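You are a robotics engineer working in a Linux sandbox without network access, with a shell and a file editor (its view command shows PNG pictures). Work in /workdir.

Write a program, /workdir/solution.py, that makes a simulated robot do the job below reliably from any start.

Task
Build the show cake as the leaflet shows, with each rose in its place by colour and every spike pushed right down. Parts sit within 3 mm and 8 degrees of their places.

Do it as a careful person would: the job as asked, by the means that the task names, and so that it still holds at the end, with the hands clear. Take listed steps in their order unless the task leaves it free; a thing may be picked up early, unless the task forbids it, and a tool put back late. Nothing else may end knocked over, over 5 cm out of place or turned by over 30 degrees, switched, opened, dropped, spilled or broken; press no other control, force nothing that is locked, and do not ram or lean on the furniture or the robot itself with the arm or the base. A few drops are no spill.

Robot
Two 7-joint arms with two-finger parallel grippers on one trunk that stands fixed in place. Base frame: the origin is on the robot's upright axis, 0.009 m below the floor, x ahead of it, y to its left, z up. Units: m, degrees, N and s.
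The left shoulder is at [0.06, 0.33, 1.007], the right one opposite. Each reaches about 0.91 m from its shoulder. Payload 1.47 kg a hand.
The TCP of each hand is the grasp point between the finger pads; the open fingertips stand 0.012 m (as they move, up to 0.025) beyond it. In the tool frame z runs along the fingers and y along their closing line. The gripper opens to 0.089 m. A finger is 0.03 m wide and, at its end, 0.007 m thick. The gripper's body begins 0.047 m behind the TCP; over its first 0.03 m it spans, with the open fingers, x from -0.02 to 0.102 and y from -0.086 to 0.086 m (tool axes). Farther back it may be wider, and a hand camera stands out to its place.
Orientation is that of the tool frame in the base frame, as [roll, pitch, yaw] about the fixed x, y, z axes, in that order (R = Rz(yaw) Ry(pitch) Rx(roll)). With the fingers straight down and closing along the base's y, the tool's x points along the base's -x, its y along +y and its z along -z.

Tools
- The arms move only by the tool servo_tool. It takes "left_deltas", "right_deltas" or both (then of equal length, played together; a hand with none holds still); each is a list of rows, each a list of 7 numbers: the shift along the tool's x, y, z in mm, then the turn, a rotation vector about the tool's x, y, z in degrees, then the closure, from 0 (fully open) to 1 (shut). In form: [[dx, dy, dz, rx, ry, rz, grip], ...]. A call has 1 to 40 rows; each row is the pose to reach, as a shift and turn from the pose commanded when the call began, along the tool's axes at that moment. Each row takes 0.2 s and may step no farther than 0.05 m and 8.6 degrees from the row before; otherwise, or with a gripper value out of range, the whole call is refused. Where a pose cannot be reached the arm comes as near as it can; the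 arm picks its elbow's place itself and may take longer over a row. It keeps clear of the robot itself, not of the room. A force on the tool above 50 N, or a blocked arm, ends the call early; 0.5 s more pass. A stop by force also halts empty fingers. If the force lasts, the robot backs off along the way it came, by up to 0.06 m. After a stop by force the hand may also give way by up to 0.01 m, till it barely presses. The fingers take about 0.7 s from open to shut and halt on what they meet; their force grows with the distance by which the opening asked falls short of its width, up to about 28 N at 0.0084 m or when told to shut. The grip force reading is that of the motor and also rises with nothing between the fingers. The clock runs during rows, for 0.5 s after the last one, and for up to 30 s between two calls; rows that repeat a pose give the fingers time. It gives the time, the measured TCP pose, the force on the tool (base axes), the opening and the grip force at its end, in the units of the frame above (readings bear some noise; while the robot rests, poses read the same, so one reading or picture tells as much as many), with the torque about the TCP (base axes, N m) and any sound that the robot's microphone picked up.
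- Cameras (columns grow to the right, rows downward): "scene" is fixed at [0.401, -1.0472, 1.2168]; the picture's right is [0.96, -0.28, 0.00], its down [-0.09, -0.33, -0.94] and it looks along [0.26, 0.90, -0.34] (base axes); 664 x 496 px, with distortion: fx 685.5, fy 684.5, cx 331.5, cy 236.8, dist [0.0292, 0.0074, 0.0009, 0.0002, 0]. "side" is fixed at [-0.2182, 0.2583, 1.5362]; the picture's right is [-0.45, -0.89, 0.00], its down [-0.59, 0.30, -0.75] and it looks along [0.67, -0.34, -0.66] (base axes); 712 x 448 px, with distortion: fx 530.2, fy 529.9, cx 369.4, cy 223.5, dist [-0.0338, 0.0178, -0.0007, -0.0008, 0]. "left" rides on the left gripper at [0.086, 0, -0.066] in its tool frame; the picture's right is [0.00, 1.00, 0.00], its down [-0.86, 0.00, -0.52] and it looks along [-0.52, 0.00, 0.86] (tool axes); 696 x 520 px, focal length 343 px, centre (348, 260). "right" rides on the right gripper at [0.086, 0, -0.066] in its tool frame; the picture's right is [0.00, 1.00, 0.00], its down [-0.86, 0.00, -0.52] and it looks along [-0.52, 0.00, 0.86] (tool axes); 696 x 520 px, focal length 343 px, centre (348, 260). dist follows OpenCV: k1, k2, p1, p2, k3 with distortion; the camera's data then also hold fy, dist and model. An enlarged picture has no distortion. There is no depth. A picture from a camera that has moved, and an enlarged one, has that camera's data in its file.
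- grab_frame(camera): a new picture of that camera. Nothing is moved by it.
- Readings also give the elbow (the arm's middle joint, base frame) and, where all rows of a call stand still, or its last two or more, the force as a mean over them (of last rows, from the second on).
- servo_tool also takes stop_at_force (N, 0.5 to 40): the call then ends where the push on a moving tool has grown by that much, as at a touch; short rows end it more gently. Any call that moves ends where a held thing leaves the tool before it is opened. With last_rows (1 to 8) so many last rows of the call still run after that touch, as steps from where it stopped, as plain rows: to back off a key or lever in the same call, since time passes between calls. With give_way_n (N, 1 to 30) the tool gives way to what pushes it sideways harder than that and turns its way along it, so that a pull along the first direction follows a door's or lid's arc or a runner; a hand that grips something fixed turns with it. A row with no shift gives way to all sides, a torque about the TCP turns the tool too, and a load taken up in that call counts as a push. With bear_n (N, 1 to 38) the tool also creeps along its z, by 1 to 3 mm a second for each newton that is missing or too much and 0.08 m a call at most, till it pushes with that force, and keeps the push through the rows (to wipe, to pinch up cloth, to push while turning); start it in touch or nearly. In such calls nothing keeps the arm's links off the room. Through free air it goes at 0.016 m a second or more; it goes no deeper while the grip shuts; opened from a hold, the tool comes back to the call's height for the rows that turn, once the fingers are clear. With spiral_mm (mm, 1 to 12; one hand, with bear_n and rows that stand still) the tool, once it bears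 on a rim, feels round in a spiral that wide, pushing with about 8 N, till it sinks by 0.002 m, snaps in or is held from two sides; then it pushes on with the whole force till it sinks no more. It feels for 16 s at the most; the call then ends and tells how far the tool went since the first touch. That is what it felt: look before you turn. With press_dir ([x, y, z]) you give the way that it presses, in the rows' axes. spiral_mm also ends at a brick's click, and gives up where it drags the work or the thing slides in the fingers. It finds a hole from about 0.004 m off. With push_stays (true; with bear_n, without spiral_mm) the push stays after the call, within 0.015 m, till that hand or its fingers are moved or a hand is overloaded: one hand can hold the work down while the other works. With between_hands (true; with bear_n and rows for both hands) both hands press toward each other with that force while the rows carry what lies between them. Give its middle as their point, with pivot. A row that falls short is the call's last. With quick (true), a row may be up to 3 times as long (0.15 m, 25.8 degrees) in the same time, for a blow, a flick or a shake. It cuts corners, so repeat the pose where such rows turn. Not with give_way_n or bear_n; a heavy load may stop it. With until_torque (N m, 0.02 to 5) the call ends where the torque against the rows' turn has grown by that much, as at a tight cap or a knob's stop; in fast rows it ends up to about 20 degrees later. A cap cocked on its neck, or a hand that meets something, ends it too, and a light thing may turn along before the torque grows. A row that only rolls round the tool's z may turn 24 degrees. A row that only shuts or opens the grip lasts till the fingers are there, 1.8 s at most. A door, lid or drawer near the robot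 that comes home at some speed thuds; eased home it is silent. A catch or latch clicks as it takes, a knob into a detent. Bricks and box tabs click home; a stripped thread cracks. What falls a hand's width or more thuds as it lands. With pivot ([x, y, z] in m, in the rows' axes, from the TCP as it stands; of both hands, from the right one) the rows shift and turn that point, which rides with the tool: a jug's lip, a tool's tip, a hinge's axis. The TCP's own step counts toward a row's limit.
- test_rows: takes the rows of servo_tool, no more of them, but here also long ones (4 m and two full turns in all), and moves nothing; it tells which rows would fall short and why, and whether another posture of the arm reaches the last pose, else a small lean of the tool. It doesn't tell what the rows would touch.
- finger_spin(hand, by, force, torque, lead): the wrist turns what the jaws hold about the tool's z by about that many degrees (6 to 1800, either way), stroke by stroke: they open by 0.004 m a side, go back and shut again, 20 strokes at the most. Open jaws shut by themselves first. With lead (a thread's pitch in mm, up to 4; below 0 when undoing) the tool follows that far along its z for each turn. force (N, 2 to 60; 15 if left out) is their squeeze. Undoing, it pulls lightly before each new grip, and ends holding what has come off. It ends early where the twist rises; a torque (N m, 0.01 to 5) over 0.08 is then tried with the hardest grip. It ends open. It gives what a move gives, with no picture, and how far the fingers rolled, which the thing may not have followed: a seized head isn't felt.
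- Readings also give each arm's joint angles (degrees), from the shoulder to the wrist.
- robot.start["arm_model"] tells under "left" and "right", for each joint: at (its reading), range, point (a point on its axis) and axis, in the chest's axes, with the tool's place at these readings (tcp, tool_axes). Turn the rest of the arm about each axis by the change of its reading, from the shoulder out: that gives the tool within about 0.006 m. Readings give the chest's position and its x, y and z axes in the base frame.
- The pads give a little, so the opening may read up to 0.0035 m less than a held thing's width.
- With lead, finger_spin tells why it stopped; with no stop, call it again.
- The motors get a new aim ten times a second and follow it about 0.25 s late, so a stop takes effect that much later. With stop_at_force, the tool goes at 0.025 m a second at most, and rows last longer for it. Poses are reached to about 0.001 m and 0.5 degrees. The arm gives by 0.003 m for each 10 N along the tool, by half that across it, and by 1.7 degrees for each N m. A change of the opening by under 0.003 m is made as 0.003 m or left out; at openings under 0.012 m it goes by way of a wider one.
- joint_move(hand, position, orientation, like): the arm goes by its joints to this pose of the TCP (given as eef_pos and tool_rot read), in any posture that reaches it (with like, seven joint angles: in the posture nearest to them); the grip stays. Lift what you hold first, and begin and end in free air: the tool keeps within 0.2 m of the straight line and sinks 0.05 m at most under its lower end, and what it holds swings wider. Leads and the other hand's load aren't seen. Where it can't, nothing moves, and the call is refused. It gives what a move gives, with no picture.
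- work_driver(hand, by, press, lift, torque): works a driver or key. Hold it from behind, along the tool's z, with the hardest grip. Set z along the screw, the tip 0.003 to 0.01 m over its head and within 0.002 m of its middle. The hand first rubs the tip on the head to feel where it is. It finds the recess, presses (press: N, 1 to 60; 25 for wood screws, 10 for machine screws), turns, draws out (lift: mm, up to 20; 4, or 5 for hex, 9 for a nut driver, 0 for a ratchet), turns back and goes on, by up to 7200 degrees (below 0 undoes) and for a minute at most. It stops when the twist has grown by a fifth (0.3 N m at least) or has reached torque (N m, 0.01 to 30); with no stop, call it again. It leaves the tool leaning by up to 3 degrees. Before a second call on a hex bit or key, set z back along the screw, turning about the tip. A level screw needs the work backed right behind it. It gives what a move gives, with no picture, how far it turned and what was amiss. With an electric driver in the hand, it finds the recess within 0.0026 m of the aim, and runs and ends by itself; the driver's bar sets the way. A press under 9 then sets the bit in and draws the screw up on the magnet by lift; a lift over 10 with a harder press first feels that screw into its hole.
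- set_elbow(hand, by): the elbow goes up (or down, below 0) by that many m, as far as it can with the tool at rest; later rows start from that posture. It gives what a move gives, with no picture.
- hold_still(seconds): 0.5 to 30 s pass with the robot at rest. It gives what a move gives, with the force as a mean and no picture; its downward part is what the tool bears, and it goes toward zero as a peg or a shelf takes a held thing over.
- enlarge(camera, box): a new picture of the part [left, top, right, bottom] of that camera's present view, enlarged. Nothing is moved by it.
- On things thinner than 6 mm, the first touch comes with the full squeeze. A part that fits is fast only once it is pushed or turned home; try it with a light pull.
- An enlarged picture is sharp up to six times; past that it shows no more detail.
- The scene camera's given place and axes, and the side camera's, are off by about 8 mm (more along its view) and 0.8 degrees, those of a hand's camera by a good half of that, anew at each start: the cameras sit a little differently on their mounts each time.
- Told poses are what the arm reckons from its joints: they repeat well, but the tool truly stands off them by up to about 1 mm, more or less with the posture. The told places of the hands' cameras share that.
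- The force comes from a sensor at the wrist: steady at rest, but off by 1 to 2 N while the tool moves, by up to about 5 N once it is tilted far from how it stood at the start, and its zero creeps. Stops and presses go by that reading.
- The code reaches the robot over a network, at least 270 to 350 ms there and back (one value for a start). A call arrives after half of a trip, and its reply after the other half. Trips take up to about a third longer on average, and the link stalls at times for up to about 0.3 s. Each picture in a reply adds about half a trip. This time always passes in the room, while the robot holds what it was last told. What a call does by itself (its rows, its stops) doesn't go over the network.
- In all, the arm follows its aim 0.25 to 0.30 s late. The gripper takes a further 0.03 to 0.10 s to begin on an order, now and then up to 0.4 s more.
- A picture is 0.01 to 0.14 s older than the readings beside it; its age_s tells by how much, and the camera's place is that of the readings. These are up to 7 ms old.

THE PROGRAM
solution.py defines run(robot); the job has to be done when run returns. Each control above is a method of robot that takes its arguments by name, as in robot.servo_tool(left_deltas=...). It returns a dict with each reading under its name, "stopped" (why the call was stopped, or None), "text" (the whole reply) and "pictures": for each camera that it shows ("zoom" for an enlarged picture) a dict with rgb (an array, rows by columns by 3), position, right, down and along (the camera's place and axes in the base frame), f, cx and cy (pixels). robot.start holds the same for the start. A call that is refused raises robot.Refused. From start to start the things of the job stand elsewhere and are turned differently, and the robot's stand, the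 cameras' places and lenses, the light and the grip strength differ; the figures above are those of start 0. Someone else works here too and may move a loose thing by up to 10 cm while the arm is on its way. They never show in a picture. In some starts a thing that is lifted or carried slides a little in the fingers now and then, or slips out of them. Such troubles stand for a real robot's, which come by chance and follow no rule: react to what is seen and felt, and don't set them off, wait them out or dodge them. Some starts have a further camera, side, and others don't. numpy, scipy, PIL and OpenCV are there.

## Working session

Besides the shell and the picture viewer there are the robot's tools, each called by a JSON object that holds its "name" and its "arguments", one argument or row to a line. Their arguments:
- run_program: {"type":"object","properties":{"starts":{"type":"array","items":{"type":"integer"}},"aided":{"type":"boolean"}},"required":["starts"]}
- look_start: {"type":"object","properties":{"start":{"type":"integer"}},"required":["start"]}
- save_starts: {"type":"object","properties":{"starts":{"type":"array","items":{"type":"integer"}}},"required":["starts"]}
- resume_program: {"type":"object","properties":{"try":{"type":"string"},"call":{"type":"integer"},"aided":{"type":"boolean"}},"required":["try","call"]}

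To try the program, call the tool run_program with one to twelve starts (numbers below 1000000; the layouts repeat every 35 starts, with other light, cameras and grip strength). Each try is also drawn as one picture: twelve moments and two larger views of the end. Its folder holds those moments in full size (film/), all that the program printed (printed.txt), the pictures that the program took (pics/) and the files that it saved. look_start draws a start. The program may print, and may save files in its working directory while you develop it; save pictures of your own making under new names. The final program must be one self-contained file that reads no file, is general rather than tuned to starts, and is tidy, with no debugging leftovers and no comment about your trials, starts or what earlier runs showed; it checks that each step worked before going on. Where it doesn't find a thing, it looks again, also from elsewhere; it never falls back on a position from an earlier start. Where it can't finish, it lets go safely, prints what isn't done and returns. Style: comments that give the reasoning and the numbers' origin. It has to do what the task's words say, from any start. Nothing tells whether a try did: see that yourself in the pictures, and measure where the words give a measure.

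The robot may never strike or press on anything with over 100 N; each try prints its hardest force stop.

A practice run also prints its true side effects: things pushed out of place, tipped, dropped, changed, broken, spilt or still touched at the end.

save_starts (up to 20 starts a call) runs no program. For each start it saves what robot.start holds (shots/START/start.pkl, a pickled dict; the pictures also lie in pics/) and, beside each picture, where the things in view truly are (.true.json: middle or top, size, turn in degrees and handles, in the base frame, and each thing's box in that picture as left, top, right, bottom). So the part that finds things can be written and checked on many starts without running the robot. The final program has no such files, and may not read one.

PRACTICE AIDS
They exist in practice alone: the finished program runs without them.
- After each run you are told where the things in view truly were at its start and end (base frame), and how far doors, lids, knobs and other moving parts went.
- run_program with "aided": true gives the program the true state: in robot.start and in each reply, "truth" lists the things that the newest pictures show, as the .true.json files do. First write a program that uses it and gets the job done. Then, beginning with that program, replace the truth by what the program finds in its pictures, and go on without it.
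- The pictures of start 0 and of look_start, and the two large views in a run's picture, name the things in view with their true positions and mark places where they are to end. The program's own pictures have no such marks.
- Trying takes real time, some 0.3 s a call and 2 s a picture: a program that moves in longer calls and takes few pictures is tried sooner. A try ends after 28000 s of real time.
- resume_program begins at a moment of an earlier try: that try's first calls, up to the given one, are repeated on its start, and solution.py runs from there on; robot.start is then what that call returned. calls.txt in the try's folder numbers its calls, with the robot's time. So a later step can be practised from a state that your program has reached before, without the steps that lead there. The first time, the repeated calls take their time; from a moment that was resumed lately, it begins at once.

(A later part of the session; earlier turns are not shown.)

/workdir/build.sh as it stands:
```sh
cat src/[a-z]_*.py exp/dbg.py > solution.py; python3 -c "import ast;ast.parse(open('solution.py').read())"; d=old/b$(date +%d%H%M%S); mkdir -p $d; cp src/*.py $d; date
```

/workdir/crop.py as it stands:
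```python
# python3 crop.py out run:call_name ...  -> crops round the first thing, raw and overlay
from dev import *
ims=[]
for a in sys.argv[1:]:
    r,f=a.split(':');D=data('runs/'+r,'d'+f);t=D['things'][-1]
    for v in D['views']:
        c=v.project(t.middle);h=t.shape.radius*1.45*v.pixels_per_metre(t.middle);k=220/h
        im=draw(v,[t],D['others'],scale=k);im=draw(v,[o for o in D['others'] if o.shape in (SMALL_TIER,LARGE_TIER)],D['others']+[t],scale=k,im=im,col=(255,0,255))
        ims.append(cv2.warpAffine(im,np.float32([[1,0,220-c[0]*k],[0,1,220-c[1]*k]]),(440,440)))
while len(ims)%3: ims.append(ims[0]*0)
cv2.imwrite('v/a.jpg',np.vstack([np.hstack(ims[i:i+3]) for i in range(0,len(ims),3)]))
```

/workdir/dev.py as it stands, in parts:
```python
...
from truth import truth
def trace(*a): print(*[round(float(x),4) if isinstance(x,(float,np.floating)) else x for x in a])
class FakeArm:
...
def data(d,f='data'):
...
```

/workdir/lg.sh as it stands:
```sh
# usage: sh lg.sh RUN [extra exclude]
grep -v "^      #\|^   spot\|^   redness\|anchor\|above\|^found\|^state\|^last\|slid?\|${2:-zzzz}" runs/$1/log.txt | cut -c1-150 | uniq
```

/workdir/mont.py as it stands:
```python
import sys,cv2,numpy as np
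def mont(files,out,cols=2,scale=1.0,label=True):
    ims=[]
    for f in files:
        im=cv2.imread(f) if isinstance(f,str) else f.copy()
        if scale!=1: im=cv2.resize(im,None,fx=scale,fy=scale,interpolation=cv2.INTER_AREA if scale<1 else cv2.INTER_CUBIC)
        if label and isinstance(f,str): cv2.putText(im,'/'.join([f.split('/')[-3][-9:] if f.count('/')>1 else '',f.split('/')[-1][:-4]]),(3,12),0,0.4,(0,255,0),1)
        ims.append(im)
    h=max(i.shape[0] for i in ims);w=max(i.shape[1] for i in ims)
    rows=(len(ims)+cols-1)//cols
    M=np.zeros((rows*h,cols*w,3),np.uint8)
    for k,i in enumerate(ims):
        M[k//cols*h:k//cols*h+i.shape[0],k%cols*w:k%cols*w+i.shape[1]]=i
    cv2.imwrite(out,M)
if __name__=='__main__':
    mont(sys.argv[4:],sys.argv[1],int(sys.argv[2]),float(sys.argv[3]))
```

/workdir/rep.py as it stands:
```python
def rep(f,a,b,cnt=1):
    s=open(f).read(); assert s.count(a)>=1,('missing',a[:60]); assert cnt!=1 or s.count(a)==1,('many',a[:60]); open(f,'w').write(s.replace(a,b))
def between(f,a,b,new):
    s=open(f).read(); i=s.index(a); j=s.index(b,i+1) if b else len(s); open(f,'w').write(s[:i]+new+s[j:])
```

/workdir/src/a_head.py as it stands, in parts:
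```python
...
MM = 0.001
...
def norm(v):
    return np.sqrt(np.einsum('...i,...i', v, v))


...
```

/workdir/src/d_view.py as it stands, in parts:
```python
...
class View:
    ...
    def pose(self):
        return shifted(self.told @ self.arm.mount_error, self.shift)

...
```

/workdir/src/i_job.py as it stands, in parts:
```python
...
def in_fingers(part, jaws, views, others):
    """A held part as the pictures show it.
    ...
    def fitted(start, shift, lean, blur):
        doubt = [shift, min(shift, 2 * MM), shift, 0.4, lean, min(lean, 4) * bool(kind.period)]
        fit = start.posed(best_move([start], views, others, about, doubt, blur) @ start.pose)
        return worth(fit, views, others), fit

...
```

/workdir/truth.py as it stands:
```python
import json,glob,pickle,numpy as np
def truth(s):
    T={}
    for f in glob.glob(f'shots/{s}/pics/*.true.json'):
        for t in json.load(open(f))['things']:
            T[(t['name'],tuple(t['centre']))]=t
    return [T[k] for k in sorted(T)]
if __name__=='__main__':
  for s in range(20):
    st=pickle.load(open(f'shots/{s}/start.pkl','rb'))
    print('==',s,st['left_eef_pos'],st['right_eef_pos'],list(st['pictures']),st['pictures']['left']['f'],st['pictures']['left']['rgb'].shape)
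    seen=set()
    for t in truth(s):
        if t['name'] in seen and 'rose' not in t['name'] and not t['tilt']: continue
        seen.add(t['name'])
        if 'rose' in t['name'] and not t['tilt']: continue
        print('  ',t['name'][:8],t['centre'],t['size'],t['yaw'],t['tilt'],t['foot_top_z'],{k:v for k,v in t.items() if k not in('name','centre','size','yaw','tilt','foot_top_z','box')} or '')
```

```bash
cd /workdir && cat > t5.py <<'E'
from dev import *
def trace(*a):pass
tt=[]
for f in sorted(glob.glob('runs/013*/d*_held.pkl')):
    d,b=os.path.split(f);D=data(d,b[:-4]);t=D['things'][0];k=t.shape
    h=min(D['views'][0].hands,key=lambda h:norm(h.pose[:3,3]-t.middle))
    t0=time.time();s=in_fingers(t,h.pose[:3,1],D['views'],D['others']);tt.append(time.time()-t0)
    e=(s.pose-t.pose)[:3,3]/MM
    if norm(e[:2])>.6: print(d[9:],b[1:4],k.name[:3],e.round(1),'%.0f'%s.tilt,end=' | ')
print(len(tt),np.mean(tt))
E
sleep 5; timeout 550 python3 t5.py
```

```text
   slid? 71.0556 (np.float64(71.53826476538441), np.float64(0.7407484836330982)) (np.float64(71.53826476538441), np.float64(0.7407484836330982)) (np.float64(71.5082734038042), np.float64(0.8496020677928701))
   slid? 51.6353 (np.float64(52.12255613194107), np.float64(0.9418108271382106)) (np.float64(52.12255613194107), np.float64(0.9418108271382106)) (np.float64(52.16212315044182), np.float64(1.0123710016125518))
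   slid? 58.227 (np.float64(56.42200871707333), np.float64(2.344456945247287)) (np.float64(56.42200871707333), np.float64(2.344456945247287)) (np.float64(56.53845407737437), np.float64(2.45348497011901))
   slid? 97.0534 (np.float64(102.93492554770226), np.float64(3.1844580070495434)) (np.float64(83.55490102116275), np.float64(60.518268979770376)) (np.float64(86.30317076059477), np.float64(28.34279267060336))
   slid? 65.5083 (np.float64(66.92093234479312), np.float64(3.72837452641179)) (np.float64(44.11874539810003), np.float64(74.52980638304167)) (np.float64(50.240279353099936), np.float64(63.45813995433512))
   slid? 140.8837 (np.float64(140.79962913993506), np.float64(0.10212210374423938)) (np.float64(140.79962913993506), np.float64(0.10212210374423938)) (np.float64(140.94436175726617), np.float64(0.08037171416636246))
   slid? 152.7896 (np.float64(152.8412596724081), np.float64(0.9594933931703575)) (np.float64(152.8412596724081), np.float64(0.9594933931703575)) (np.float64(152.86721674479546), np.float64(0.9572834237632585))
   slid? 100.6357 (np.float64(90.07161697871278), np.float64(0.6836664644049835)) (np.float64(99.73854520464565), np.float64(0.23602799572180946)) (np.float64(90.0057434842206), np.float64(0.6643862738368804))
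   slid? 132.3495 (np.float64(132.3621941706041), np.float64(0.4433183009187368)) (np.float64(132.28254658499094), np.float64(0.4440434626184039)) (np.float64(132.38229913960026), np.float64(0.4537872200755617))
   slid? 267.6853 (np.float64(267.8208814541227), np.float64(0.28579162967257143)) (np.float64(267.8208814541227), np.float64(0.28579162967257143)) (np.float64(267.6732195751081), np.float64(0.2539106151175563))
   slid? 161.1267 (np.float64(161.311139705402), np.float64(0.37736188393390674)) (np.float64(52.03772499158251), np.float64(34.944878780008025)) (np.float64(160.9023295961561), np.float64(0.42529138134291855))
   slid? 94.9095 (np.float64(94.92930157845095), np.float64(0.3280223872068099)) (np.float64(94.92930157845095), np.float64(0.3280223872068099)) (np.float64(95.02568585930996), np.float64(0.4127360523052119))
   slid? 68.9171 (np.float64(69.14701169593764), np.float64(1.090292857812566)) (np.float64(69.14701169593764), np.float64(1.090292857812566)) (np.float64(68.60758185837827), np.float64(0.8562723283439666))
   slid? 127.8529 (np.float64(127.87456531103933), np.float64(1.2494633363630485)) (np.float64(127.87456531103933), np.float64(1.2494633363630485)) (np.float64(127.8693886891371), np.float64(1.252173321959159))
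   slid? 35.4234 (np.float64(44.07656779506213), np.float64(2.5748842840353072)) (np.float64(40.236043929257995), np.float64(12.786218090472964)) (np.float64(47.45386516107687), np.float64(4.145741966503803))
start0 605 can [ 4.3 -1.1 -0.4] 4 |    slid? 43.7317 (np.float64(43.150580963767375), np.float64(0.21169386211331936)) (np.float64(47.970130690050425), np.float64(12.613611265073349)) (np.float64(44.10448745107046), np.float64(0.4883619083866847))
   slid? 84.4155 (np.float64(84.42057760318451), np.float64(5.595811704091409)) (np.float64(76.1749312808366), np.float64(46.67472071741652)) (np.float64(84.42057760318451), np.float64(5.595811704091409))
   slid? 82.9264 (np.float64(87.38293037240136), np.float64(2.6606736790978536)) (np.float64(76.0986081068815), np.float64(60.5243672713104)) (np.float64(76.21881395902658), np.float64(58.972265565514476))
   slid? 65.7567 (np.float64(66.1256694308324), np.float64(3.1932269579451735)) (np.float64(56.50461664964359), np.float64(61.54872271438996)) (np.float64(54.36292883153694), np.float64(64.63395811430479))
   slid? 84.8796 (np.float64(85.2020868392816), np.float64(3.295793835306147)) (np.float64(85.2020868392816), np.float64(3.295793835306147)) (np.float64(85.28457359946631), np.float64(3.3983826149267027))
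   slid? 70.7327 (np.float64(71.59982424036447), np.float64(3.6728585775187237)) (np.float64(71.59982424036447), np.float64(3.6728585775187237)) (np.float64(70.72479713629019), np.float64(3.699866121619926))
   slid? 115.7418 (np.float64(115.62913784332225), np.float64(0.2484293517999719)) (np.float64(115.62913784332225), np.float64(0.2484293517999719)) (np.float64(114.33818131130708), np.float64(0.20743167968428475))
   slid? 137.0138 (np.float64(137.02631932853444), np.float64(0.254107282867392)) (np.float64(137.02631932853444), np.float64(0.254107282867392)) (np.float64(137.01400262705064), np.float64(0.22862545068627194))
   slid? 103.2295 (np.float64(103.39013051284257), np.float64(0.49005365915673677)) (np.float64(103.39013051284257), np.float64(0.49005365915673677)) (np.float64(103.28924570855565), np.float64(0.5005047452047943))
   slid? 64.7769 (np.float64(64.34207330110071), np.float64(0.6165120060718017)) (np.float64(64.34207330110071), np.float64(0.6165120060718017)) (np.float64(64.56996292002223), np.float64(0.5609462965227968))
   slid? 219.6142 (np.float64(219.7764924860905), np.float64(0.6611858983969373)) (np.float64(219.7764924860905), np.float64(0.6611858983969373)) (np.float64(219.9249129057871), np.float64(0.6937843616416356))
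   slid? 117.7996 (np.float64(117.79553692700755), np.float64(0.5025417232536478)) (np.float64(117.79553692700755), np.float64(0.5025417232536478)) (np.float64(10.163828706858885), np.float64(35.953468817610776))
   slid? 42.5366 (np.float64(41.48016261156793), np.float64(0.7056338398728732)) (np.float64(41.48016261156793), np.float64(0.7056338398728732)) (np.float64(41.243898719317585), np.float64(0.793543688936236))
   slid? 43.7888 (np.float64(43.78433865202279), np.float64(0.3299196047958437)) (np.float64(43.78433865202279), np.float64(0.3299196047958437)) (np.float64(43.80214061171186), np.float64(0.33955827663670557))
   slid? 42.0483 (np.float64(42.27226257541886), np.float64(0.27148513816992653)) (np.float64(42.27226257541886), np.float64(0.27148513816992653)) (np.float64(41.03509654716396), np.float64(0.7877416345461911))
   slid? 46.8517 (np.float64(47.04984712037554), np.float64(0.8639089526474459)) (np.float64(47.04984712037554), np.float64(0.8639089526474459)) (np.float64(47.0334195355979), np.float64(0.8464967458183816))
   slid? 42.1366 (np.float64(36.706675958509514), np.float64(0.32913404430608045)) (np.float64(36.706675958509514), np.float64(0.32913404430608045)) (np.float64(35.73323589755448), np.float64(0.6348138359130729))
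   slid? 41.1498 (np.float64(34.89172947752097), np.float64(0.6075488130486042)) (np.float64(34.89172947752097), np.float64(0.6075488130486042)) (np.float64(34.85354594710419), np.float64(0.7287101753739308))
   slid? 46.5968 (np.float64(33.63892006529634), np.float64(37.07805747478162)) (np.float64(47.691429803353834), np.float64(71.46181042263042)) (np.float64(45.04330887634975), np.float64(60.23129913282825))
   slid? 26.1466 (np.float64(9.869334027129964), np.float64(11.644480246695705)) (np.float64(9.654069617167771), np.float64(11.394072458264471)) (np.float64(14.654348485970123), np.float64(11.17690384282612))
   slid? 30.8986 (np.float64(13.482131289734623), np.float64(11.490912225350241)) (np.float64(25.71275755529947), np.float64(4.039210923495814)) (np.float64(16.052087489661993), np.float64(11.664139974613033))
   slid? 16.6233 (np.float64(12.727174966780606), np.float64(9.796918585484146)) (np.float64(9.56340525335941), np.float64(4.6825203519254766)) (np.float64(6.0920361169340485), np.float64(9.345771552493739))
start17 101 can [-0.  -1.1 -0. ] 1 |    slid? 101.2396 (np.float64(101.38437583349585), np.float64(0.8979502062540525)) (np.float64(101.38437583349585), np.float64(0.8979502062540525)) (np.float64(101.21622914988687), np.float64(1.0153127048437862))
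   slid? -6.5645 (np.float64(-6.564768901168583), np.float64(0.309603774774534)) (np.float64(1.7188576046601907), np.float64(64.08637147904123)) (np.float64(1.6653795403283957), np.float64(67.94938524080986))
start17 129 pin [-11.  -25.3  17.3] 64 |    slid? 93.9396 (np.float64(95.65838903901889), np.float64(2.7295051141179454)) (np.float64(95.65838903901889), np.float64(2.7295051141179454)) (np.float64(95.63173427376002), np.float64(2.7513310668165056))
   slid? 76.7625 (np.float64(79.54117666537485), np.float64(1.7592105933967415)) (np.float64(79.54117666537485), np.float64(1.7592105933967415)) (np.float64(79.56851984638674), np.float64(1.7894406071481097))
   slid? 62.1052 (np.float64(62.11290510674299), np.float64(4.773203331204514)) (np.float64(62.11290510674299), np.float64(4.773203331204514)) (np.float64(62.1905520325073), np.float64(4.841311554900221))
   slid? 58.7687 (np.float64(60.80857721848164), np.float64(4.589274027283239)) (np.float64(60.85494665531449), np.float64(4.728412450967141)) (np.float64(46.619461003651395), np.float64(64.77704054098255))
   slid? 55.1219 (np.float64(55.032212608523075), np.float64(0.47042969237346827)) (np.float64(54.87637621317687), np.float64(0.49721523277049745)) (np.float64(54.947246801735446), np.float64(0.4076501725918776))
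   slid? 141.8979 (np.float64(141.73374706696916), np.float64(0.16437831872245182)) (np.float64(141.73374706696916), np.float64(0.16437831872245182)) (np.float64(141.83443984169924), np.float64(0.14315254909711694))
   slid? 131.4414 (np.float64(132.43312271202683), np.float64(0.47032974173737085)) (np.float64(132.43312271202683), np.float64(0.47032974173737085)) (np.float64(132.41268290608178), np.float64(0.4342153356036135))
   slid? 115.4825 (np.float64(115.38729933418884), np.float64(0.34148710925549136)) (np.float64(115.38729933418884), np.float64(0.34148710925549136)) (np.float64(114.32140839548326), np.float64(0.34373286678426496))
   slid? 294.6718 (np.float64(292.82425639407415), np.float64(2.340810813303902)) (np.float64(292.82425639407415), np.float64(2.340810813303902)) (np.float64(291.60828588787496), np.float64(2.357963804778362))
   slid? 159.3584 (np.float64(160.60759531118808), np.float64(0.27190000298481903)) (np.float64(160.60759531118808), np.float64(0.27190000298481903)) (np.float64(160.54255775540523), np.float64(0.36785542081830425))
   slid? 81.5012 (np.float64(81.49868727167528), np.float64(0.42047699066647054)) (np.float64(81.49868727167528), np.float64(0.42047699066647054)) (np.float64(80.97036297639684), np.float64(0.4009291402765236))
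   slid? 37.9987 (np.float64(37.81379962652256), np.float64(5.50422522956513)) (np.float64(-41.63355988086096), np.float64(38.105317387412846)) (np.float64(38.003226495681304), np.float64(5.625093724487429))
   slid? 44.9114 (np.float64(44.95398797021894), np.float64(0.9679568123280993)) (np.float64(44.853709813867546), np.float64(1.001598712944173)) (np.float64(-7.794169871056896), np.float64(41.751098759585375))
   slid? 50.2923 (np.float64(47.78142011946961), np.float64(1.407783663190114)) (np.float64(48.95263841844651), np.float64(1.3684893991094789)) (np.float64(-5.675209800713429), np.float64(28.75262853871114))
   slid? 51.2273 (np.float64(49.82569972602692), np.float64(1.2174295069973327)) (np.float64(49.46717022114779), np.float64(1.2299584089392706)) (np.float64(-49.1851136129335), np.float64(47.752289534034254))
   slid? 49.3107 (np.float64(46.47706382808715), np.float64(1.9479812089646824)) (np.float64(46.511050747160795), np.float64(1.9759780048684108)) (np.float64(-43.26167377017721), np.float64(43.757412916862684))
   slid? 46.3719 (np.float64(46.30885888035949), np.float64(0.01835512541651657)) (np.float64(45.955071759021756), np.float64(0.2707296515588157)) (np.float64(-15.361290060466034), np.float64(35.40800564510719))
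   slid? 42.6538 (np.float64(42.369466058656315), np.float64(4.710045908456763)) (np.float64(-42.12451988089662), np.float64(41.175345561247575)) (np.float64(42.3098632129889), np.float64(4.701675450116764))
   slid? 46.7397 (np.float64(46.90979525228332), np.float64(0.3984730999294312)) (np.float64(46.93902892892585), np.float64(0.41174259620651277)) (np.float64(45.510915422451454), np.float64(0.30294338310894603))
   slid? 57.5895 (np.float64(52.473678299327624), np.float64(1.4966937965827354)) (np.float64(52.81280101113812), np.float64(1.4044965477238025)) (np.float64(52.82243761414614), np.float64(1.4114904202004215))
   slid? 50.2159 (np.float64(49.346194086691575), np.float64(1.5068345122110776)) (np.float64(49.37285963212574), np.float64(1.4674198550647093)) (np.float64(-52.54700487760373), np.float64(47.26756575686973))
   slid? 52.6416 (np.float64(51.12787095416008), np.float64(1.6982879753725821)) (np.float64(51.01466441960006), np.float64(1.6779365358451748)) (np.float64(51.10618848744648), np.float64(1.6111313643766356))
start17 581 can [-0.   0.8 -0.3] 1 |    slid? 51.672 (np.float64(52.49961074223195), np.float64(0.8346512724963884)) (np.float64(52.53326520742552), np.float64(0.8262332045809193)) (np.float64(-21.44938259684068), np.float64(44.604284441717574))
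   slid? 43.3775 (np.float64(43.43673699906801), np.float64(5.053551338134529)) (np.float64(43.64902855927093), np.float64(5.1167666418798206)) (np.float64(43.49673716357983), np.float64(5.09820778083296))
   slid? 49.998 (np.float64(48.65065956586337), np.float64(0.7813753902122427)) (np.float64(47.592636606790535), np.float64(0.7758377605280087)) (np.float64(49.50577114261016), np.float64(0.5406945332912008))
   slid? 50.0641 (np.float64(50.52186683021217), np.float64(0.8517125515437932)) (np.float64(50.55351136056706), np.float64(0.8671317985631893)) (np.float64(50.453814805111925), np.float64(0.890868188821457))
   slid? 50.6066 (np.float64(51.07288861104702), np.float64(0.7267575459061745)) (np.float64(51.06385060590008), np.float64(0.7195208588266185)) (np.float64(49.22494159509789), np.float64(0.9306049707642018))
   slid? 50.6407 (np.float64(50.7185313851791), np.float64(0.6086502150593815)) (np.float64(50.37248955624619), np.float64(0.7333877905119346)) (np.float64(50.70236511913119), np.float64(0.6913645764001259))
   slid? 49.2464 (np.float64(48.90881545557026), np.float64(1.8443107435933914)) (np.float64(49.249058890064326), np.float64(0.2495212159371456)) (np.float64(-17.245604962917938), np.float64(45.50882561348555))
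   slid? 87.9554 (np.float64(87.94663351254547), np.float64(0.8114704820531061)) (np.float64(87.94663351254547), np.float64(0.8114704820531061)) (np.float64(87.92674249110792), np.float64(0.7186857720295959))
   slid? 99.2011 (np.float64(99.20767058760916), np.float64(2.0475814099945557)) (np.float64(99.20767058760916), np.float64(2.0475814099945557)) (np.float64(99.17768465655776), np.float64(2.0554417915340384))
   slid? 31.7543 (np.float64(24.388131458266628), np.float64(7.366300137942918)) (np.float64(24.43830857724399), np.float64(5.640791321499864)) (np.float64(30.01681351789462), np.float64(0.9597969605327701))
start17 798 can [-0.1 -2.4 -0.3] 1 |    slid? 29.5328 (np.float64(12.387176769144169), np.float64(9.47756979133982)) (np.float64(12.586283828236985), np.float64(9.244733531774648)) (np.float64(10.830623378111571), np.float64(5.683042207521616))
   slid? 24.8206 (np.float64(15.251248485279092), np.float64(10.904555340814351)) (np.float64(7.65299567536245), np.float64(5.139871175379464)) (np.float64(13.514019407259541), np.float64(9.975879942186086))
   slid? 14.9849 (np.float64(14.642164403503797), np.float64(11.799314624544001)) (np.float64(6.821602316728512), np.float64(9.662396118933072)) (np.float64(10.365671136294765), np.float64(10.857420165615117))
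start17 816 can [-0.1 -1.2 -0.1] 1 |    slid? 13.5875 (np.float64(14.474775827042563), np.float64(11.115997994912863)) (np.float64(13.827850409994554), np.float64(15.544886960118278)) (np.float64(4.272090747037518), np.float64(12.609928249301072))
start17 822 can [-0.  -1.  -0.2] 0 |    slid? 9.3722 (np.float64(10.28556425528748), np.float64(10.623667934902025)) (np.float64(1.8482376772545783), np.float64(9.783748329528185)) (np.float64(10.795297736452413), np.float64(12.1166778218353))
start17 828 can [-0.1 -1.1 -0.2] 0 |    slid? 40.6637 (np.float64(36.41806767248633), np.float64(6.16990496836205)) (np.float64(36.41806767248633), np.float64(6.16990496836205)) (np.float64(36.358174824907856), np.float64(6.27936189376884))
   slid? 30.2034 (np.float64(31.005974650325857), np.float64(1.8371383456389894)) (np.float64(30.978850227772835), np.float64(1.8063205557984243)) (np.float64(3.1668414096008757), np.float64(8.210755440692365))
   slid? 25.9525 (np.float64(26.09770641518852), np.float64(5.6845375663032955)) (np.float64(27.8230479006146), np.float64(0.9821052902157579)) (np.float64(0.41547013102859204), np.float64(7.611788004950597))
   slid? 32.4186 (np.float64(32.327534770239865), np.float64(1.1847893706833852)) (np.float64(32.44353019744169), np.float64(1.1447384986298794)) (np.float64(32.327534770239865), np.float64(1.1847893706833852))
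   slid? 32.9809 (np.float64(32.962848981166246), np.float64(0.33263522462848627)) (np.float64(33.00104088946583), np.float64(0.4818725329310994)) (np.float64(32.962848981166246), np.float64(0.33263522462848627))
   slid? 31.0333 (np.float64(30.015530773677472), np.float64(0.18011712648724984)) (np.float64(31.048967829506815), np.float64(0.16117840778327994)) (np.float64(31.05762272018534), np.float64(0.15506853034185933))
   slid? 25.064 (np.float64(15.97329801020632), np.float64(7.2492238955953985)) (np.float64(18.260985398771258), np.float64(6.444715788487856)) (np.float64(22.547592404677424), np.float64(8.159716270775046))
start17 921 can [-0.  -1.7 -0.2] 0 |    slid? 23.6882 (np.float64(13.552730174684688), np.float64(11.648990257375104)) (np.float64(13.824231660176327), np.float64(8.112277179571528)) (np.float64(11.712426219795582), np.float64(6.205482060836654))
start17 927 can [-0.  -2.6 -0.4] 1 |    slid? 22.4077 (np.float64(9.673097765721401), np.float64(10.028298610782418)) (np.float64(17.930598903704034), np.float64(8.713983686845644)) (np.float64(8.501889285963328), np.float64(9.117093112166376))
   slid? 20.6005 (np.float64(11.683786576101157), np.float64(11.97094111209334)) (np.float64(21.918423507060268), np.float64(10.946562072300736)) (np.float64(13.457615916180197), np.float64(10.69451096408488))
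   slid? 24.671 (np.float64(11.406486201619316), np.float64(11.713934092833773)) (np.float64(12.33828653741324), np.float64(10.23800106251961)) (np.float64(19.510603729116692), np.float64(9.234162740344205))
   slid? 20.2249 (np.float64(10.863986178440621), np.float64(12.635411405848377)) (np.float64(14.194346784610776), np.float64(9.67528667248136)) (np.float64(10.977048293624652), np.float64(9.048203592560744))
   slid? 26.8755 (np.float64(18.2124298127192), np.float64(8.538649698914913)) (np.float64(19.262594016469816), np.float64(7.531852292810436)) (np.float64(18.23495409434448), np.float64(8.395505564567761))
start17 986 can [-0.  -0.6 -0.1] 1 |    slid? 36.1588 (np.float64(21.920632556240044), np.float64(7.097849541570177)) (np.float64(28.186135239750545), np.float64(6.1794197201122065)) (np.float64(19.7225655041842), np.float64(4.144807701355506))
start17 992 can [-0.1 -1.  -0.3] 0 |    slid? 27.27 (np.float64(9.633740734637104), np.float64(11.019640832059583)) (np.float64(10.652510296998484), np.float64(9.439864195597995)) (np.float64(5.034061624439534), np.float64(6.899145280731544))
   slid? 52.8438 (np.float64(55.80095638570444), np.float64(3.7207043712705197)) (np.float64(51.03556451987864), np.float64(51.38000979947172)) (np.float64(46.598686936618776), np.float64(10.740073185777101))
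   slid? 72.587 (np.float64(75.71416891244927), np.float64(2.864660993052637)) (np.float64(63.58054015394458), np.float64(60.62390266408122)) (np.float64(75.7803478219195), np.float64(2.978871771058287))
   slid? 95.2863 (np.float64(94.38554294122184), np.float64(1.0287611451014713)) (np.float64(94.38554294122184), np.float64(1.0287611451014713)) (np.float64(94.69380689505701), np.float64(1.2448346720062853))
   slid? 89.4189 (np.float64(90.5596852630043), np.float64(1.5032377300214366)) (np.float64(90.6234736103785), np.float64(1.5894064114149236)) (np.float64(90.5596852630043), np.float64(1.5032377300214366))
   slid? 80.0429 (np.float64(79.40515604624277), np.float64(6.8782444484278455)) (np.float64(79.40515604624277), np.float64(6.8782444484278455)) (np.float64(81.06580554269729), np.float64(1.0097098843566692))
   slid? 138.2541 (np.float64(137.88060752323892), np.float64(0.6827987602213806)) (np.float64(137.88060752323892), np.float64(0.6827987602213806)) (np.float64(137.90208101120533), np.float64(0.747737858422699))
   slid? 169.2382 (np.float64(169.2199659038573), np.float64(0.648095447333898)) (np.float64(169.2199659038573), np.float64(0.648095447333898)) (np.float64(169.22217096893175), np.float64(0.6468960014535079))
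   slid? 114.3235 (np.float64(115.307619259715), np.float64(0.10472196104760842)) (np.float64(114.24301380474448), np.float64(0.08940870878106735)) (np.float64(111.70830369513818), np.float64(1.0542850372652344))
   slid? 148.8565 (np.float64(148.82746549816858), np.float64(0.3191836586947723)) (np.float64(148.82746549816858), np.float64(0.3191836586947723)) (np.float64(148.86918062919207), np.float64(0.33138995306800706))
   slid? 187.2091 (np.float64(187.2324272332924), np.float64(0.2332804119166167)) (np.float64(187.2324272332924), np.float64(0.2332804119166167)) (np.float64(187.33146360008956), np.float64(0.23311943876152466))
   slid? 132.424 (np.float64(132.4204526990577), np.float64(0.38446439740058275)) (np.float64(132.4204526990577), np.float64(0.38446439740058275)) (np.float64(115.23495501574625), np.float64(0.2782110374949653))
   slid? 78.9315 (np.float64(79.0102151813733), np.float64(0.21972867398441362)) (np.float64(79.0102151813733), np.float64(0.21972867398441362)) (np.float64(79.20899684296083), np.float64(0.27331662982215665))
   slid? 26.358 (np.float64(26.751158132273588), np.float64(1.5355516298065552)) (np.float64(26.667319047593615), np.float64(1.5639907155098474)) (np.float64(26.751158132273588), np.float64(1.5355516298065552))
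   slid? 43.3057 (np.float64(49.29467391460984), np.float64(0.21879448663389775)) (np.float64(41.93875460063853), np.float64(3.21914408259964)) (np.float64(49.846235020387546), np.float64(1.810552816238156))
   slid? 77.889 (np.float64(78.21184499140523), np.float64(1.4098849924375627)) (np.float64(78.21184499140523), np.float64(1.4098849924375627)) (np.float64(79.43318401505117), np.float64(1.6740654569097753))
   slid? 72.7235 (np.float64(72.75258488372549), np.float64(4.3761023877610565)) (np.float64(72.75258488372549), np.float64(4.3761023877610565)) (np.float64(61.892344862836424), np.float64(65.39954028957))
   slid? 34.891 (np.float64(39.42820265780331), np.float64(1.2474820393100774)) (np.float64(39.42820265780331), np.float64(1.2474820393100774)) (np.float64(36.40049702681076), np.float64(0.9301108430405055))
start6 144 pin [-0.3 -1.1 -0.1] 1 |    slid? 34.5642 (np.float64(34.49198163707834), np.float64(0.5888116128776935)) (np.float64(34.49198163707834), np.float64(0.5888116128776935)) (np.float64(34.520054993349724), np.float64(0.5070221839017264))
   slid? 76.4781 (np.float64(76.4320274127288), np.float64(4.366911112806393)) (np.float64(76.4320274127288), np.float64(4.366911112806393)) (np.float64(65.28903595861365), np.float64(66.50320072190947))
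   slid? 67.1947 (np.float64(65.68129018715501), np.float64(34.91238745212253)) (np.float64(65.68129018715501), np.float64(34.91238745212253)) (np.float64(65.66530569841976), np.float64(34.96912315577367))
   slid? 52.6563 (np.float64(52.64230166958381), np.float64(3.357523193880656)) (np.float64(52.64230166958381), np.float64(3.357523193880656)) (np.float64(51.72899689676459), np.float64(4.157599060398842))
   slid? 129.4606 (np.float64(129.49948643752407), np.float64(0.17100747899164379)) (np.float64(129.49948643752407), np.float64(0.17100747899164379)) (np.float64(129.48833421216656), np.float64(0.17540341029815376))
   slid? 145.3605 (np.float64(145.735583931454), np.float64(0.08649206317662955)) (np.float64(145.735583931454), np.float64(0.08649206317662955)) (np.float64(145.8081247386828), np.float64(0.0643846484016437))
   slid? 135.6072 (np.float64(135.49467923390824), np.float64(0.31213421379254913)) (np.float64(135.49467923390824), np.float64(0.31213421379254913)) (np.float64(135.42029833889245), np.float64(0.3363721039753656))
   slid? 84.0086 (np.float64(84.04826164159515), np.float64(0.5343427970161486)) (np.float64(84.04826164159515), np.float64(0.5343427970161486)) (np.float64(3.444627370175369), np.float64(18.377303593629613))
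   slid? 271.9941 (np.float64(272.00945160161075), np.float64(1.4589972794947232)) (np.float64(272.00945160161075), np.float64(1.4589972794947232)) (np.float64(271.92937310361026), np.float64(1.4337696995348663))
   slid? 173.9907 (np.float64(174.04560976910165), np.float64(0.3674527807287468)) (np.float64(174.04560976910165), np.float64(0.3674527807287468)) (np.float64(82.07972695888014), np.float64(31.414572773931887))
   slid? 91.5643 (np.float64(91.53774014519207), np.float64(0.18611424251316835)) (np.float64(91.53774014519207), np.float64(0.18611424251316835)) (np.float64(91.50845762768694), np.float64(0.24878953412198243))
   slid? 43.2407 (np.float64(44.56138504555543), np.float64(2.5325781212561584)) (np.float64(44.56138504555543), np.float64(2.5325781212561584)) (np.float64(43.279660829586646), np.float64(2.5817586752236))
   slid? 42.3786 (np.float64(42.65537402231053), np.float64(1.3033533497730692)) (np.float64(42.65537402231053), np.float64(1.3033533497730692)) (np.float64(-51.284429720169356), np.float64(42.07904052089312))
   slid? 113.4459 (np.float64(114.66118518157944), np.float64(0.9790408779679335)) (np.float64(114.66118518157944), np.float64(0.9790408779679335)) (np.float64(114.8991413821925), np.float64(0.9979741549902403))
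   slid? 79.3447 (np.float64(78.19102573659043), np.float64(0.6664848359687956)) (np.float64(78.19102573659043), np.float64(0.6664848359687956)) (np.float64(79.36366358947227), np.float64(0.6300365840163632))
   slid? 77.4931 (np.float64(80.9386238187753), np.float64(4.356805453008829)) (np.float64(80.89413106954704), np.float64(4.389190047522477)) (np.float64(59.23647196230437), np.float64(71.5208112080115))
   slid? 71.5154 (np.float64(72.23642002934753), np.float64(0.7010740557172482)) (np.float64(72.23642002934753), np.float64(0.7010740557172482)) (np.float64(72.18269486255275), np.float64(0.805870265863638))
125 0.3276335525512695
```

```bash
cd /workdir && cat > e1.py <<'E'
from rep import *
f='src/i_job.py'
rep(f,"        doubt = [shift, min(shift, 2 * MM), shift, 0.4, lean, min(lean, 4) * bool(kind.period)]\n",
"        skew = 0.4 if kind.radius > 0.03 else 5  # a rose's short rim can sit askew between them\n        doubt = [shift, min(shift, 2 * MM), shift, min(lean, skew), lean, min(lean, 4) * bool(kind.period)]\n")
rep('dev.py',"def trace(*a): print(*[round(float(x),4) if isinstance(x,(float,np.floating)) else x for x in a])","def trace(*a):\n    if os.environ.get('TR'): print(*map(fmt,a))")
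E
python3 e1.py && sh build.sh && python3 -m pyflakes solution.py 2>/dev/null | head
```

```text
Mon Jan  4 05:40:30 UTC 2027
```

{"name": "run_program", "arguments": {
  "starts": [11,17]
}}

```text
start 11: the program ran to its end; ended at 1519 s after 717 calls; force stops 0; side effects: none; picture: runs/014_start11/film.png
truly, at the start (base frame, m): large cake tier middle [0.567, 0.048, 0.778], turned -79.0 degrees; cake pillar middle [0.7, 0.422, 0.789], turned -60.0 degrees; cake pillar middle [0.725, 0.38, 0.789], turned -60.0 degrees; cake pillar middle [0.749, 0.338, 0.789], turned -60.0 degrees; cake pillar middle [0.774, 0.296, 0.789], turned -60.0 degrees; pink rose middle [0.469, -0.262, 0.746], turned 154.0 degrees; red rose middle [0.389, -0.181, 0.756], turned 102.0 degrees; yellow rose middle [0.448, -0.371, 0.756], turned 172.0 degrees; red rose middle [0.639, -0.357, 0.756], turned 108.0 degrees; pink rose middle [0.615, -0.209, 0.769], turned -168.0 degrees; small cake tier middle [0.494, 0.414, 0.781], turned 35.0 degrees; cake candle middle [0.668, -0.163, 0.791], turned -88.0 degrees; cake candle middle [0.669, -0.212, 0.791], turned -88.0 degrees; cake candle middle [0.671, -0.261, 0.791], turned -88.0 degrees; cake candle middle [0.673, -0.309, 0.791], turned -88.0 degrees; heart topper middle [0.676, 0.464, 0.784], turned -60.0 degrees
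truly, at the end (base frame, m): large cake tier middle [0.568, 0.049, 0.778], turned -79.0 degrees; cake pillar middle [0.514, 0.085, 0.842], turned -130.0 degrees; cake pillar middle [0.531, -0.004, 0.842], turned -68.0 degrees; cake pillar middle [0.604, 0.102, 0.842], turned -119.0 degrees; cake pillar middle [0.62, 0.013, 0.842], turned -99.0 degrees; pink rose middle [0.502, 0.124, 0.821], turned 145.0 degrees; red rose middle [0.474, 0.082, 0.821], turned -131.0 degrees; yellow rose middle [0.47, 0.03, 0.821], turned 179.0 degrees; red rose middle [0.492, -0.016, 0.821], turned 146.0 degrees; pink rose middle [0.535, -0.045, 0.821], turned -157.0 degrees; small cake tier middle [0.567, 0.05, 0.924], turned 10.0 degrees; cake candle middle [0.561, 0.084, 0.966], turned -5.0 degrees; cake candle middle [0.601, 0.056, 0.966], turned 91.0 degrees; cake candle middle [0.573, 0.015, 0.966], turned -167.0 degrees; cake candle middle [0.533, 0.044, 0.966], turned 118.0 degrees; heart topper middle [0.567, 0.049, 0.985], turned -80.0 degrees
Setback: the right arm finds no clear way.
Setback: the right arm finds no clear way.
Setback: the candle is not where it was seen.
The cake is built.

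start 17: the program ran to its end; ended at 1362 s after 662 calls; force stops 0; side effects: none; picture: runs/014_start17/film.png
truly, at the start (base frame, m): large cake tier middle [0.503, -0.262, 0.765], turned -104.0 degrees; cake pillar middle [0.654, 0.08, 0.777], turned -97.0 degrees; cake pillar middle [0.648, 0.03, 0.777], turned -97.0 degrees; cake pillar middle [0.641, -0.021, 0.777], turned -97.0 degrees; cake pillar middle [0.635, -0.072, 0.777], turned -97.0 degrees; pink rose middle [0.268, -0.587, 0.732], turned -36.0 degrees; red rose middle [0.317, -0.402, 0.731], turned 71.0 degrees; yellow rose middle [0.275, -0.633, 0.731], turned -124.0 degrees; red rose middle [0.455, -0.612, 0.755], turned 130.0 degrees; pink rose middle [0.444, -0.552, 0.755], turned -160.0 degrees; small cake tier middle [0.458, 0.06, 0.768], turned 100.0 degrees; cake candle middle [0.492, -0.496, 0.778], turned -80.0 degrees; cake candle middle [0.501, -0.547, 0.778], turned -80.0 degrees; cake candle middle [0.51, -0.597, 0.778], turned -80.0 degrees; cake candle middle [0.519, -0.648, 0.778], turned -80.0 degrees; heart topper middle [0.66, 0.131, 0.772], turned -97.0 degrees
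truly, at the end (base frame, m): large cake tier middle [0.503, -0.261, 0.765], turned -104.0 degrees; cake pillar middle [0.468, -0.204, 0.832], turned -150.0 degrees; cake pillar middle [0.446, -0.297, 0.832], turned 158.0 degrees; cake pillar middle [0.561, -0.226, 0.832], turned -150.0 degrees; cake pillar middle [0.539, -0.319, 0.832], turned -151.0 degrees; pink rose middle [0.474, -0.161, 0.81], turned 121.0 degrees; red rose middle [0.427, -0.189, 0.81], turned 133.0 degrees; yellow rose middle [0.402, -0.237, 0.81], turned 29.0 degrees; red rose middle [0.403, -0.291, 0.81], turned -164.0 degrees; pink rose middle [0.431, -0.337, 0.81], turned -111.0 degrees; small cake tier middle [0.505, -0.261, 0.919], turned 76.0 degrees; cake candle middle [0.54, -0.27, 0.963], turned -53.0 degrees; cake candle middle [0.495, -0.299, 0.964], turned -123.0 degrees; cake candle middle [0.514, -0.226, 0.963], turned 17.0 degrees; cake candle middle [0.469, -0.253, 0.963], turned 18.0 degrees; heart topper middle [0.504, -0.262, 0.983], turned -103.0 degrees
The cake is built.
```

```bash
cd /workdir; ls runs/014_start11 | grep -v "^[do][0-9]"; ls runs/014_start11/film | tail -4; sh lg.sh 014_start11 | sed -n '/^plan the heart/,$p'; echo; sh lg.sh 014_start17 "^inspect" | sed -n '/^plan candle/,$p'
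```

```text
calls.txt
film
film.png
log.txt
pics
printed.txt
solution.py
08_883s.png
09_1102s.png
10_1291s.png
11_1519s.png
plan the heart left [0.675 0.463 0.784] tilt0 cost 0.00 beta0 lean0 open 14.90
held @453 heart l:0.81/45 r:0.81/126 [1.1 -1.6 0.9] 0.51 0.27
   depth 20.85 of 22.45 [0.3 -0.6] [-0.3 -0.3 2.0]
check @466 heart r:0.76/158 r:0.78/144 [0.1 -0.1 1.3] 0.62 -2.19
inspect @471 candle r:0.88/131 r:0.91/131 [1.3 0.8 -1.8] 2.84 0.08
plan candle 2 right [0.669 -0.213 0.791] tilt0 cost 0.07 beta-11 lean11 open 18.99
held @497 candle r:0.18/5 l:0.15/81 l:0.87/93 l:0.37/65 l:0.83/38 [-0.4 -0.1 0.7] 0.10 -0.00
   depth 15.98 of 16.11 [-0.4 0.6] [1.1 -1.1 2.2]
check @515 candle r:0.68/27 l:0.78/98 l:0.81/99 l:0.86/142 l:0.81/136 [0.6 0.1 -0.2] 0.51 -0.00
inspect @522 candle r:0.88/114 r:0.74/112 [1.4 0.7 -1.4] 3.75 0.67
plan candle 1 right [0.671 -0.262 0.792] tilt0 cost 0.77 beta0 lean0 open 18.99
held @538 candle r:0.71/79 l:0.30/96 l:0.70/92 [1.5 -0.9 1.6] 1.06 0.00
   depth 15.23 of 16.11 [0.2 -0.6] [1.2 -0.7 3.4]
check @556 candle l:0.78/61 l:0.81/148 l:0.75/131 l:0.80/58 [-0.2 -0.8 0.0] 0.37 -0.00
inspect @561 candle r:0.88/131 r:0.90/131 [1.3 1.4 -1.3] 3.75 0.51
plan candle 3 right [0.673 -0.310 0.791] tilt0 cost 1.42 beta0 lean0 open 18.99
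SETBACK the right arm finds no clear way
inspect @581 candle r:0.89/133 r:0.87/112 [1.3 -0.4 -2.5] 5.26 0.19
plan candle 3 right [0.668 -0.164 0.791] tilt0 cost 1.42 beta0 lean0 open 18.99
SETBACK the right arm finds no clear way
inspect @601 candle r:0.30/108 r:0.63/172 [-3.8 11.3 -14.4] 44.90 47.73
inspect @603 candle r:0.29/108 r:0.65/172 r:0.12/170 [-2.2 13.4 -10.1] 44.90 49.25
inspect @605 candle r:0.13/136 r:0.07/151 r:0.13/121 r:0.55/163 [13.0 10.1 -1.0] 44.90 19.03
SETBACK the candle is not where it was seen
cake 0.66
leaflet [0.789 -0.028 0.736] 331 27.47 425.88 31.59
inspect @644 candle l:0.90/126 l:0.86/178 [-0.4 -0.1 -0.2] 94.75 94.15
plan candle 3 left [0.427 0.226 0.742] tilt94 cost 2.99 beta-36 lean58 open 18.99
held @660 candle l:0.77/83 r:0.83/152 [1.7 -1.6 1.8] 0.86 -0.00
   depth 15.12 of 16.11 [0.2 0.0] [0.5 0.8 2.8]
check @673 candle r:0.81/113 r:0.79/60 r:0.86/91 r:0.78/91 [0.1 1.0 -0.2] 0.24 0.00
inspect @679 candle r:0.88/168 r:0.87/148 [-0.3 -0.1 0.3] 95.12 93.80
plan candle 4 left [0.432 -0.135 0.742] tilt93 cost 2.76 beta-36 lean57 open 18.99
held @695 candle l:0.64/35 r:0.84/156 [2.7 -0.9 1.6] 1.10 -0.00
   depth 15.42 of 16.11 [-0.2 0.3] [-0.5 -0.4 2.2]
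lost @706 candle r:0.46/293
check @711 candle l:0.82/143 r:0.83/120 r:0.68/97 r:0.84/126 [-0.5 0.1 -0.1] 0.52 0.00
check @714 heart r:0.75/157 r:0.78/137 [1.2 -1.6 1.5] 2.74 -0.82

plan candle 2 right [0.492 -0.497 0.779] tilt0 cost 0.00 beta0 lean0 open 19.41
held @483 candle r:0.46/32 l:0.86/95 l:0.87/82 [0.2 1.1 1.7] 0.36 0.00
   depth 13.68 of 16.89 [0.1 0.4] [2.4 0.6 4.2]
pressed [0.9 -0.2 -5.0]
check @500 candle r:0.84/101 l:0.79/21 [0.6 -1.2 -2.1] 1.86 -0.00
plan candle 1 right [0.501 -0.547 0.779] tilt0 cost 0.67 beta0 lean0 open 19.41
held @523 candle r:0.69/45 l:0.45/135 l:0.82/89 l:0.68/116 [0.7 -1.7 2.1] 4.18 0.04
held @539 candle r:0.83/57 l:0.49/148 l:0.40/137 l:0.86/88 l:0.72/129 [0.5 0.3 -1.4] 1.57 -0.00
   depth 15.82 of 16.89 [0.8 -0.9] [0.2 0.5 2.9]
refused joint_move was refused: it found no way there; nothing moved
check @562 candle l:0.83/80 l:0.85/109 l:0.74/84 l:0.84/155 [-0.7 -3.0 0.3] 3.05 0.04
plan candle 3 right [0.511 -0.598 0.779] tilt0 cost 0.67 beta0 lean0 open 19.41
held @583 candle r:0.71/42 l:0.57/103 [0.6 -2.1 1.5] 0.43 -0.00
   depth 13.17 of 16.89 [1.0 0.6] [-0.5 0.7 3.6]
pressed [0.4 0.7 -5.6]
check @600 candle r:0.84/104 l:0.84/126 [0.4 1.0 -0.4] 0.56 -0.00
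plan candle 4 right [0.520 -0.648 0.779] tilt0 cost 0.00 beta0 lean0 open 19.41
held @622 candle r:0.68/83 l:0.73/97 [-0.3 -0.4 1.1] 0.41 0.00
   depth 16.25 of 16.89 [-0.0 0.4] [0.5 0.8 1.6]
lost @639 candle l:0.45/270
check @639 candle l:0.82/127 l:0.81/103 l:0.85/112 [-0.5 0.0 0.2] 0.83 0.00
check @654 heart l:0.83/168 l:0.90/160 l:0.91/163 l:0.76/90 [-0.3 -0.4 1.2] 0.42 0.31
```

```bash
cd /workdir && python3 crop.py 014_start17:523_held 014_start17:539_held 014_start17:562_check && python3 -c "
import cv2;i=cv2.imread('v/a.jpg');i=i[:1760];cv2.imwrite('v/a.jpg',cv2.resize(i,None,fx=.8,fy=.8,interpolation=cv2.INTER_AREA))"; sed -n '/^plan candle 1/,/^check @562/p' runs/014_start17/log.txt | grep "anchor\|slid" | cut -c1-100
```

```text
   anchor right [1.1 0.2 -0.3] 0.73 73
   anchor left [0.6 0.0 1.5] 0.85 149
   slid? -0.44 (40.18 4.68) (40.92 4.70) (40.18 4.68)
   anchor left [1.031 -0.292 1.126] 0.83 145
   slid? 62.33 (96.71 3.85) (96.71 3.85) (94.96 3.92)
   anchor left [1.0 -0.2 0.6] 0.87 133
   slid? 108.65 (146.54 4.18) (146.54 4.18) (144.13 4.12)
   anchor right [0.9 0.3 -0.2] 0.72 65
   anchor left [0.984 -0.104 1.170] 0.86 132
   slid? 67.57 (66.88 0.75) (67.13 0.87) (-45.30 45.86)
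   anchor left [0.2 -0.8 0.4] 0.78 149
   slid? 89.17 (87.67 1.56) (87.63 1.57) (87.70 1.57)
   anchor left [1.130 -0.294 1.244] 0.82 146
   slid? 140.36 (139.09 1.99) (139.08 1.98) (139.29 1.95)
   anchor left [0.9 -0.3 0.6] 0.87 131
   slid? 200.17 (200.39 1.97) (200.32 2.00) (200.62 1.94)
   anchor left [-0.4 -1.1 2.1] 0.78 140
   anchor left [0.2 -1.4 0.5] 0.83 121
   anchor left [0.1 -1.5 0.7] 0.76 107
   anchor left [-0.8 -0.6 1.7] 0.72 147
```

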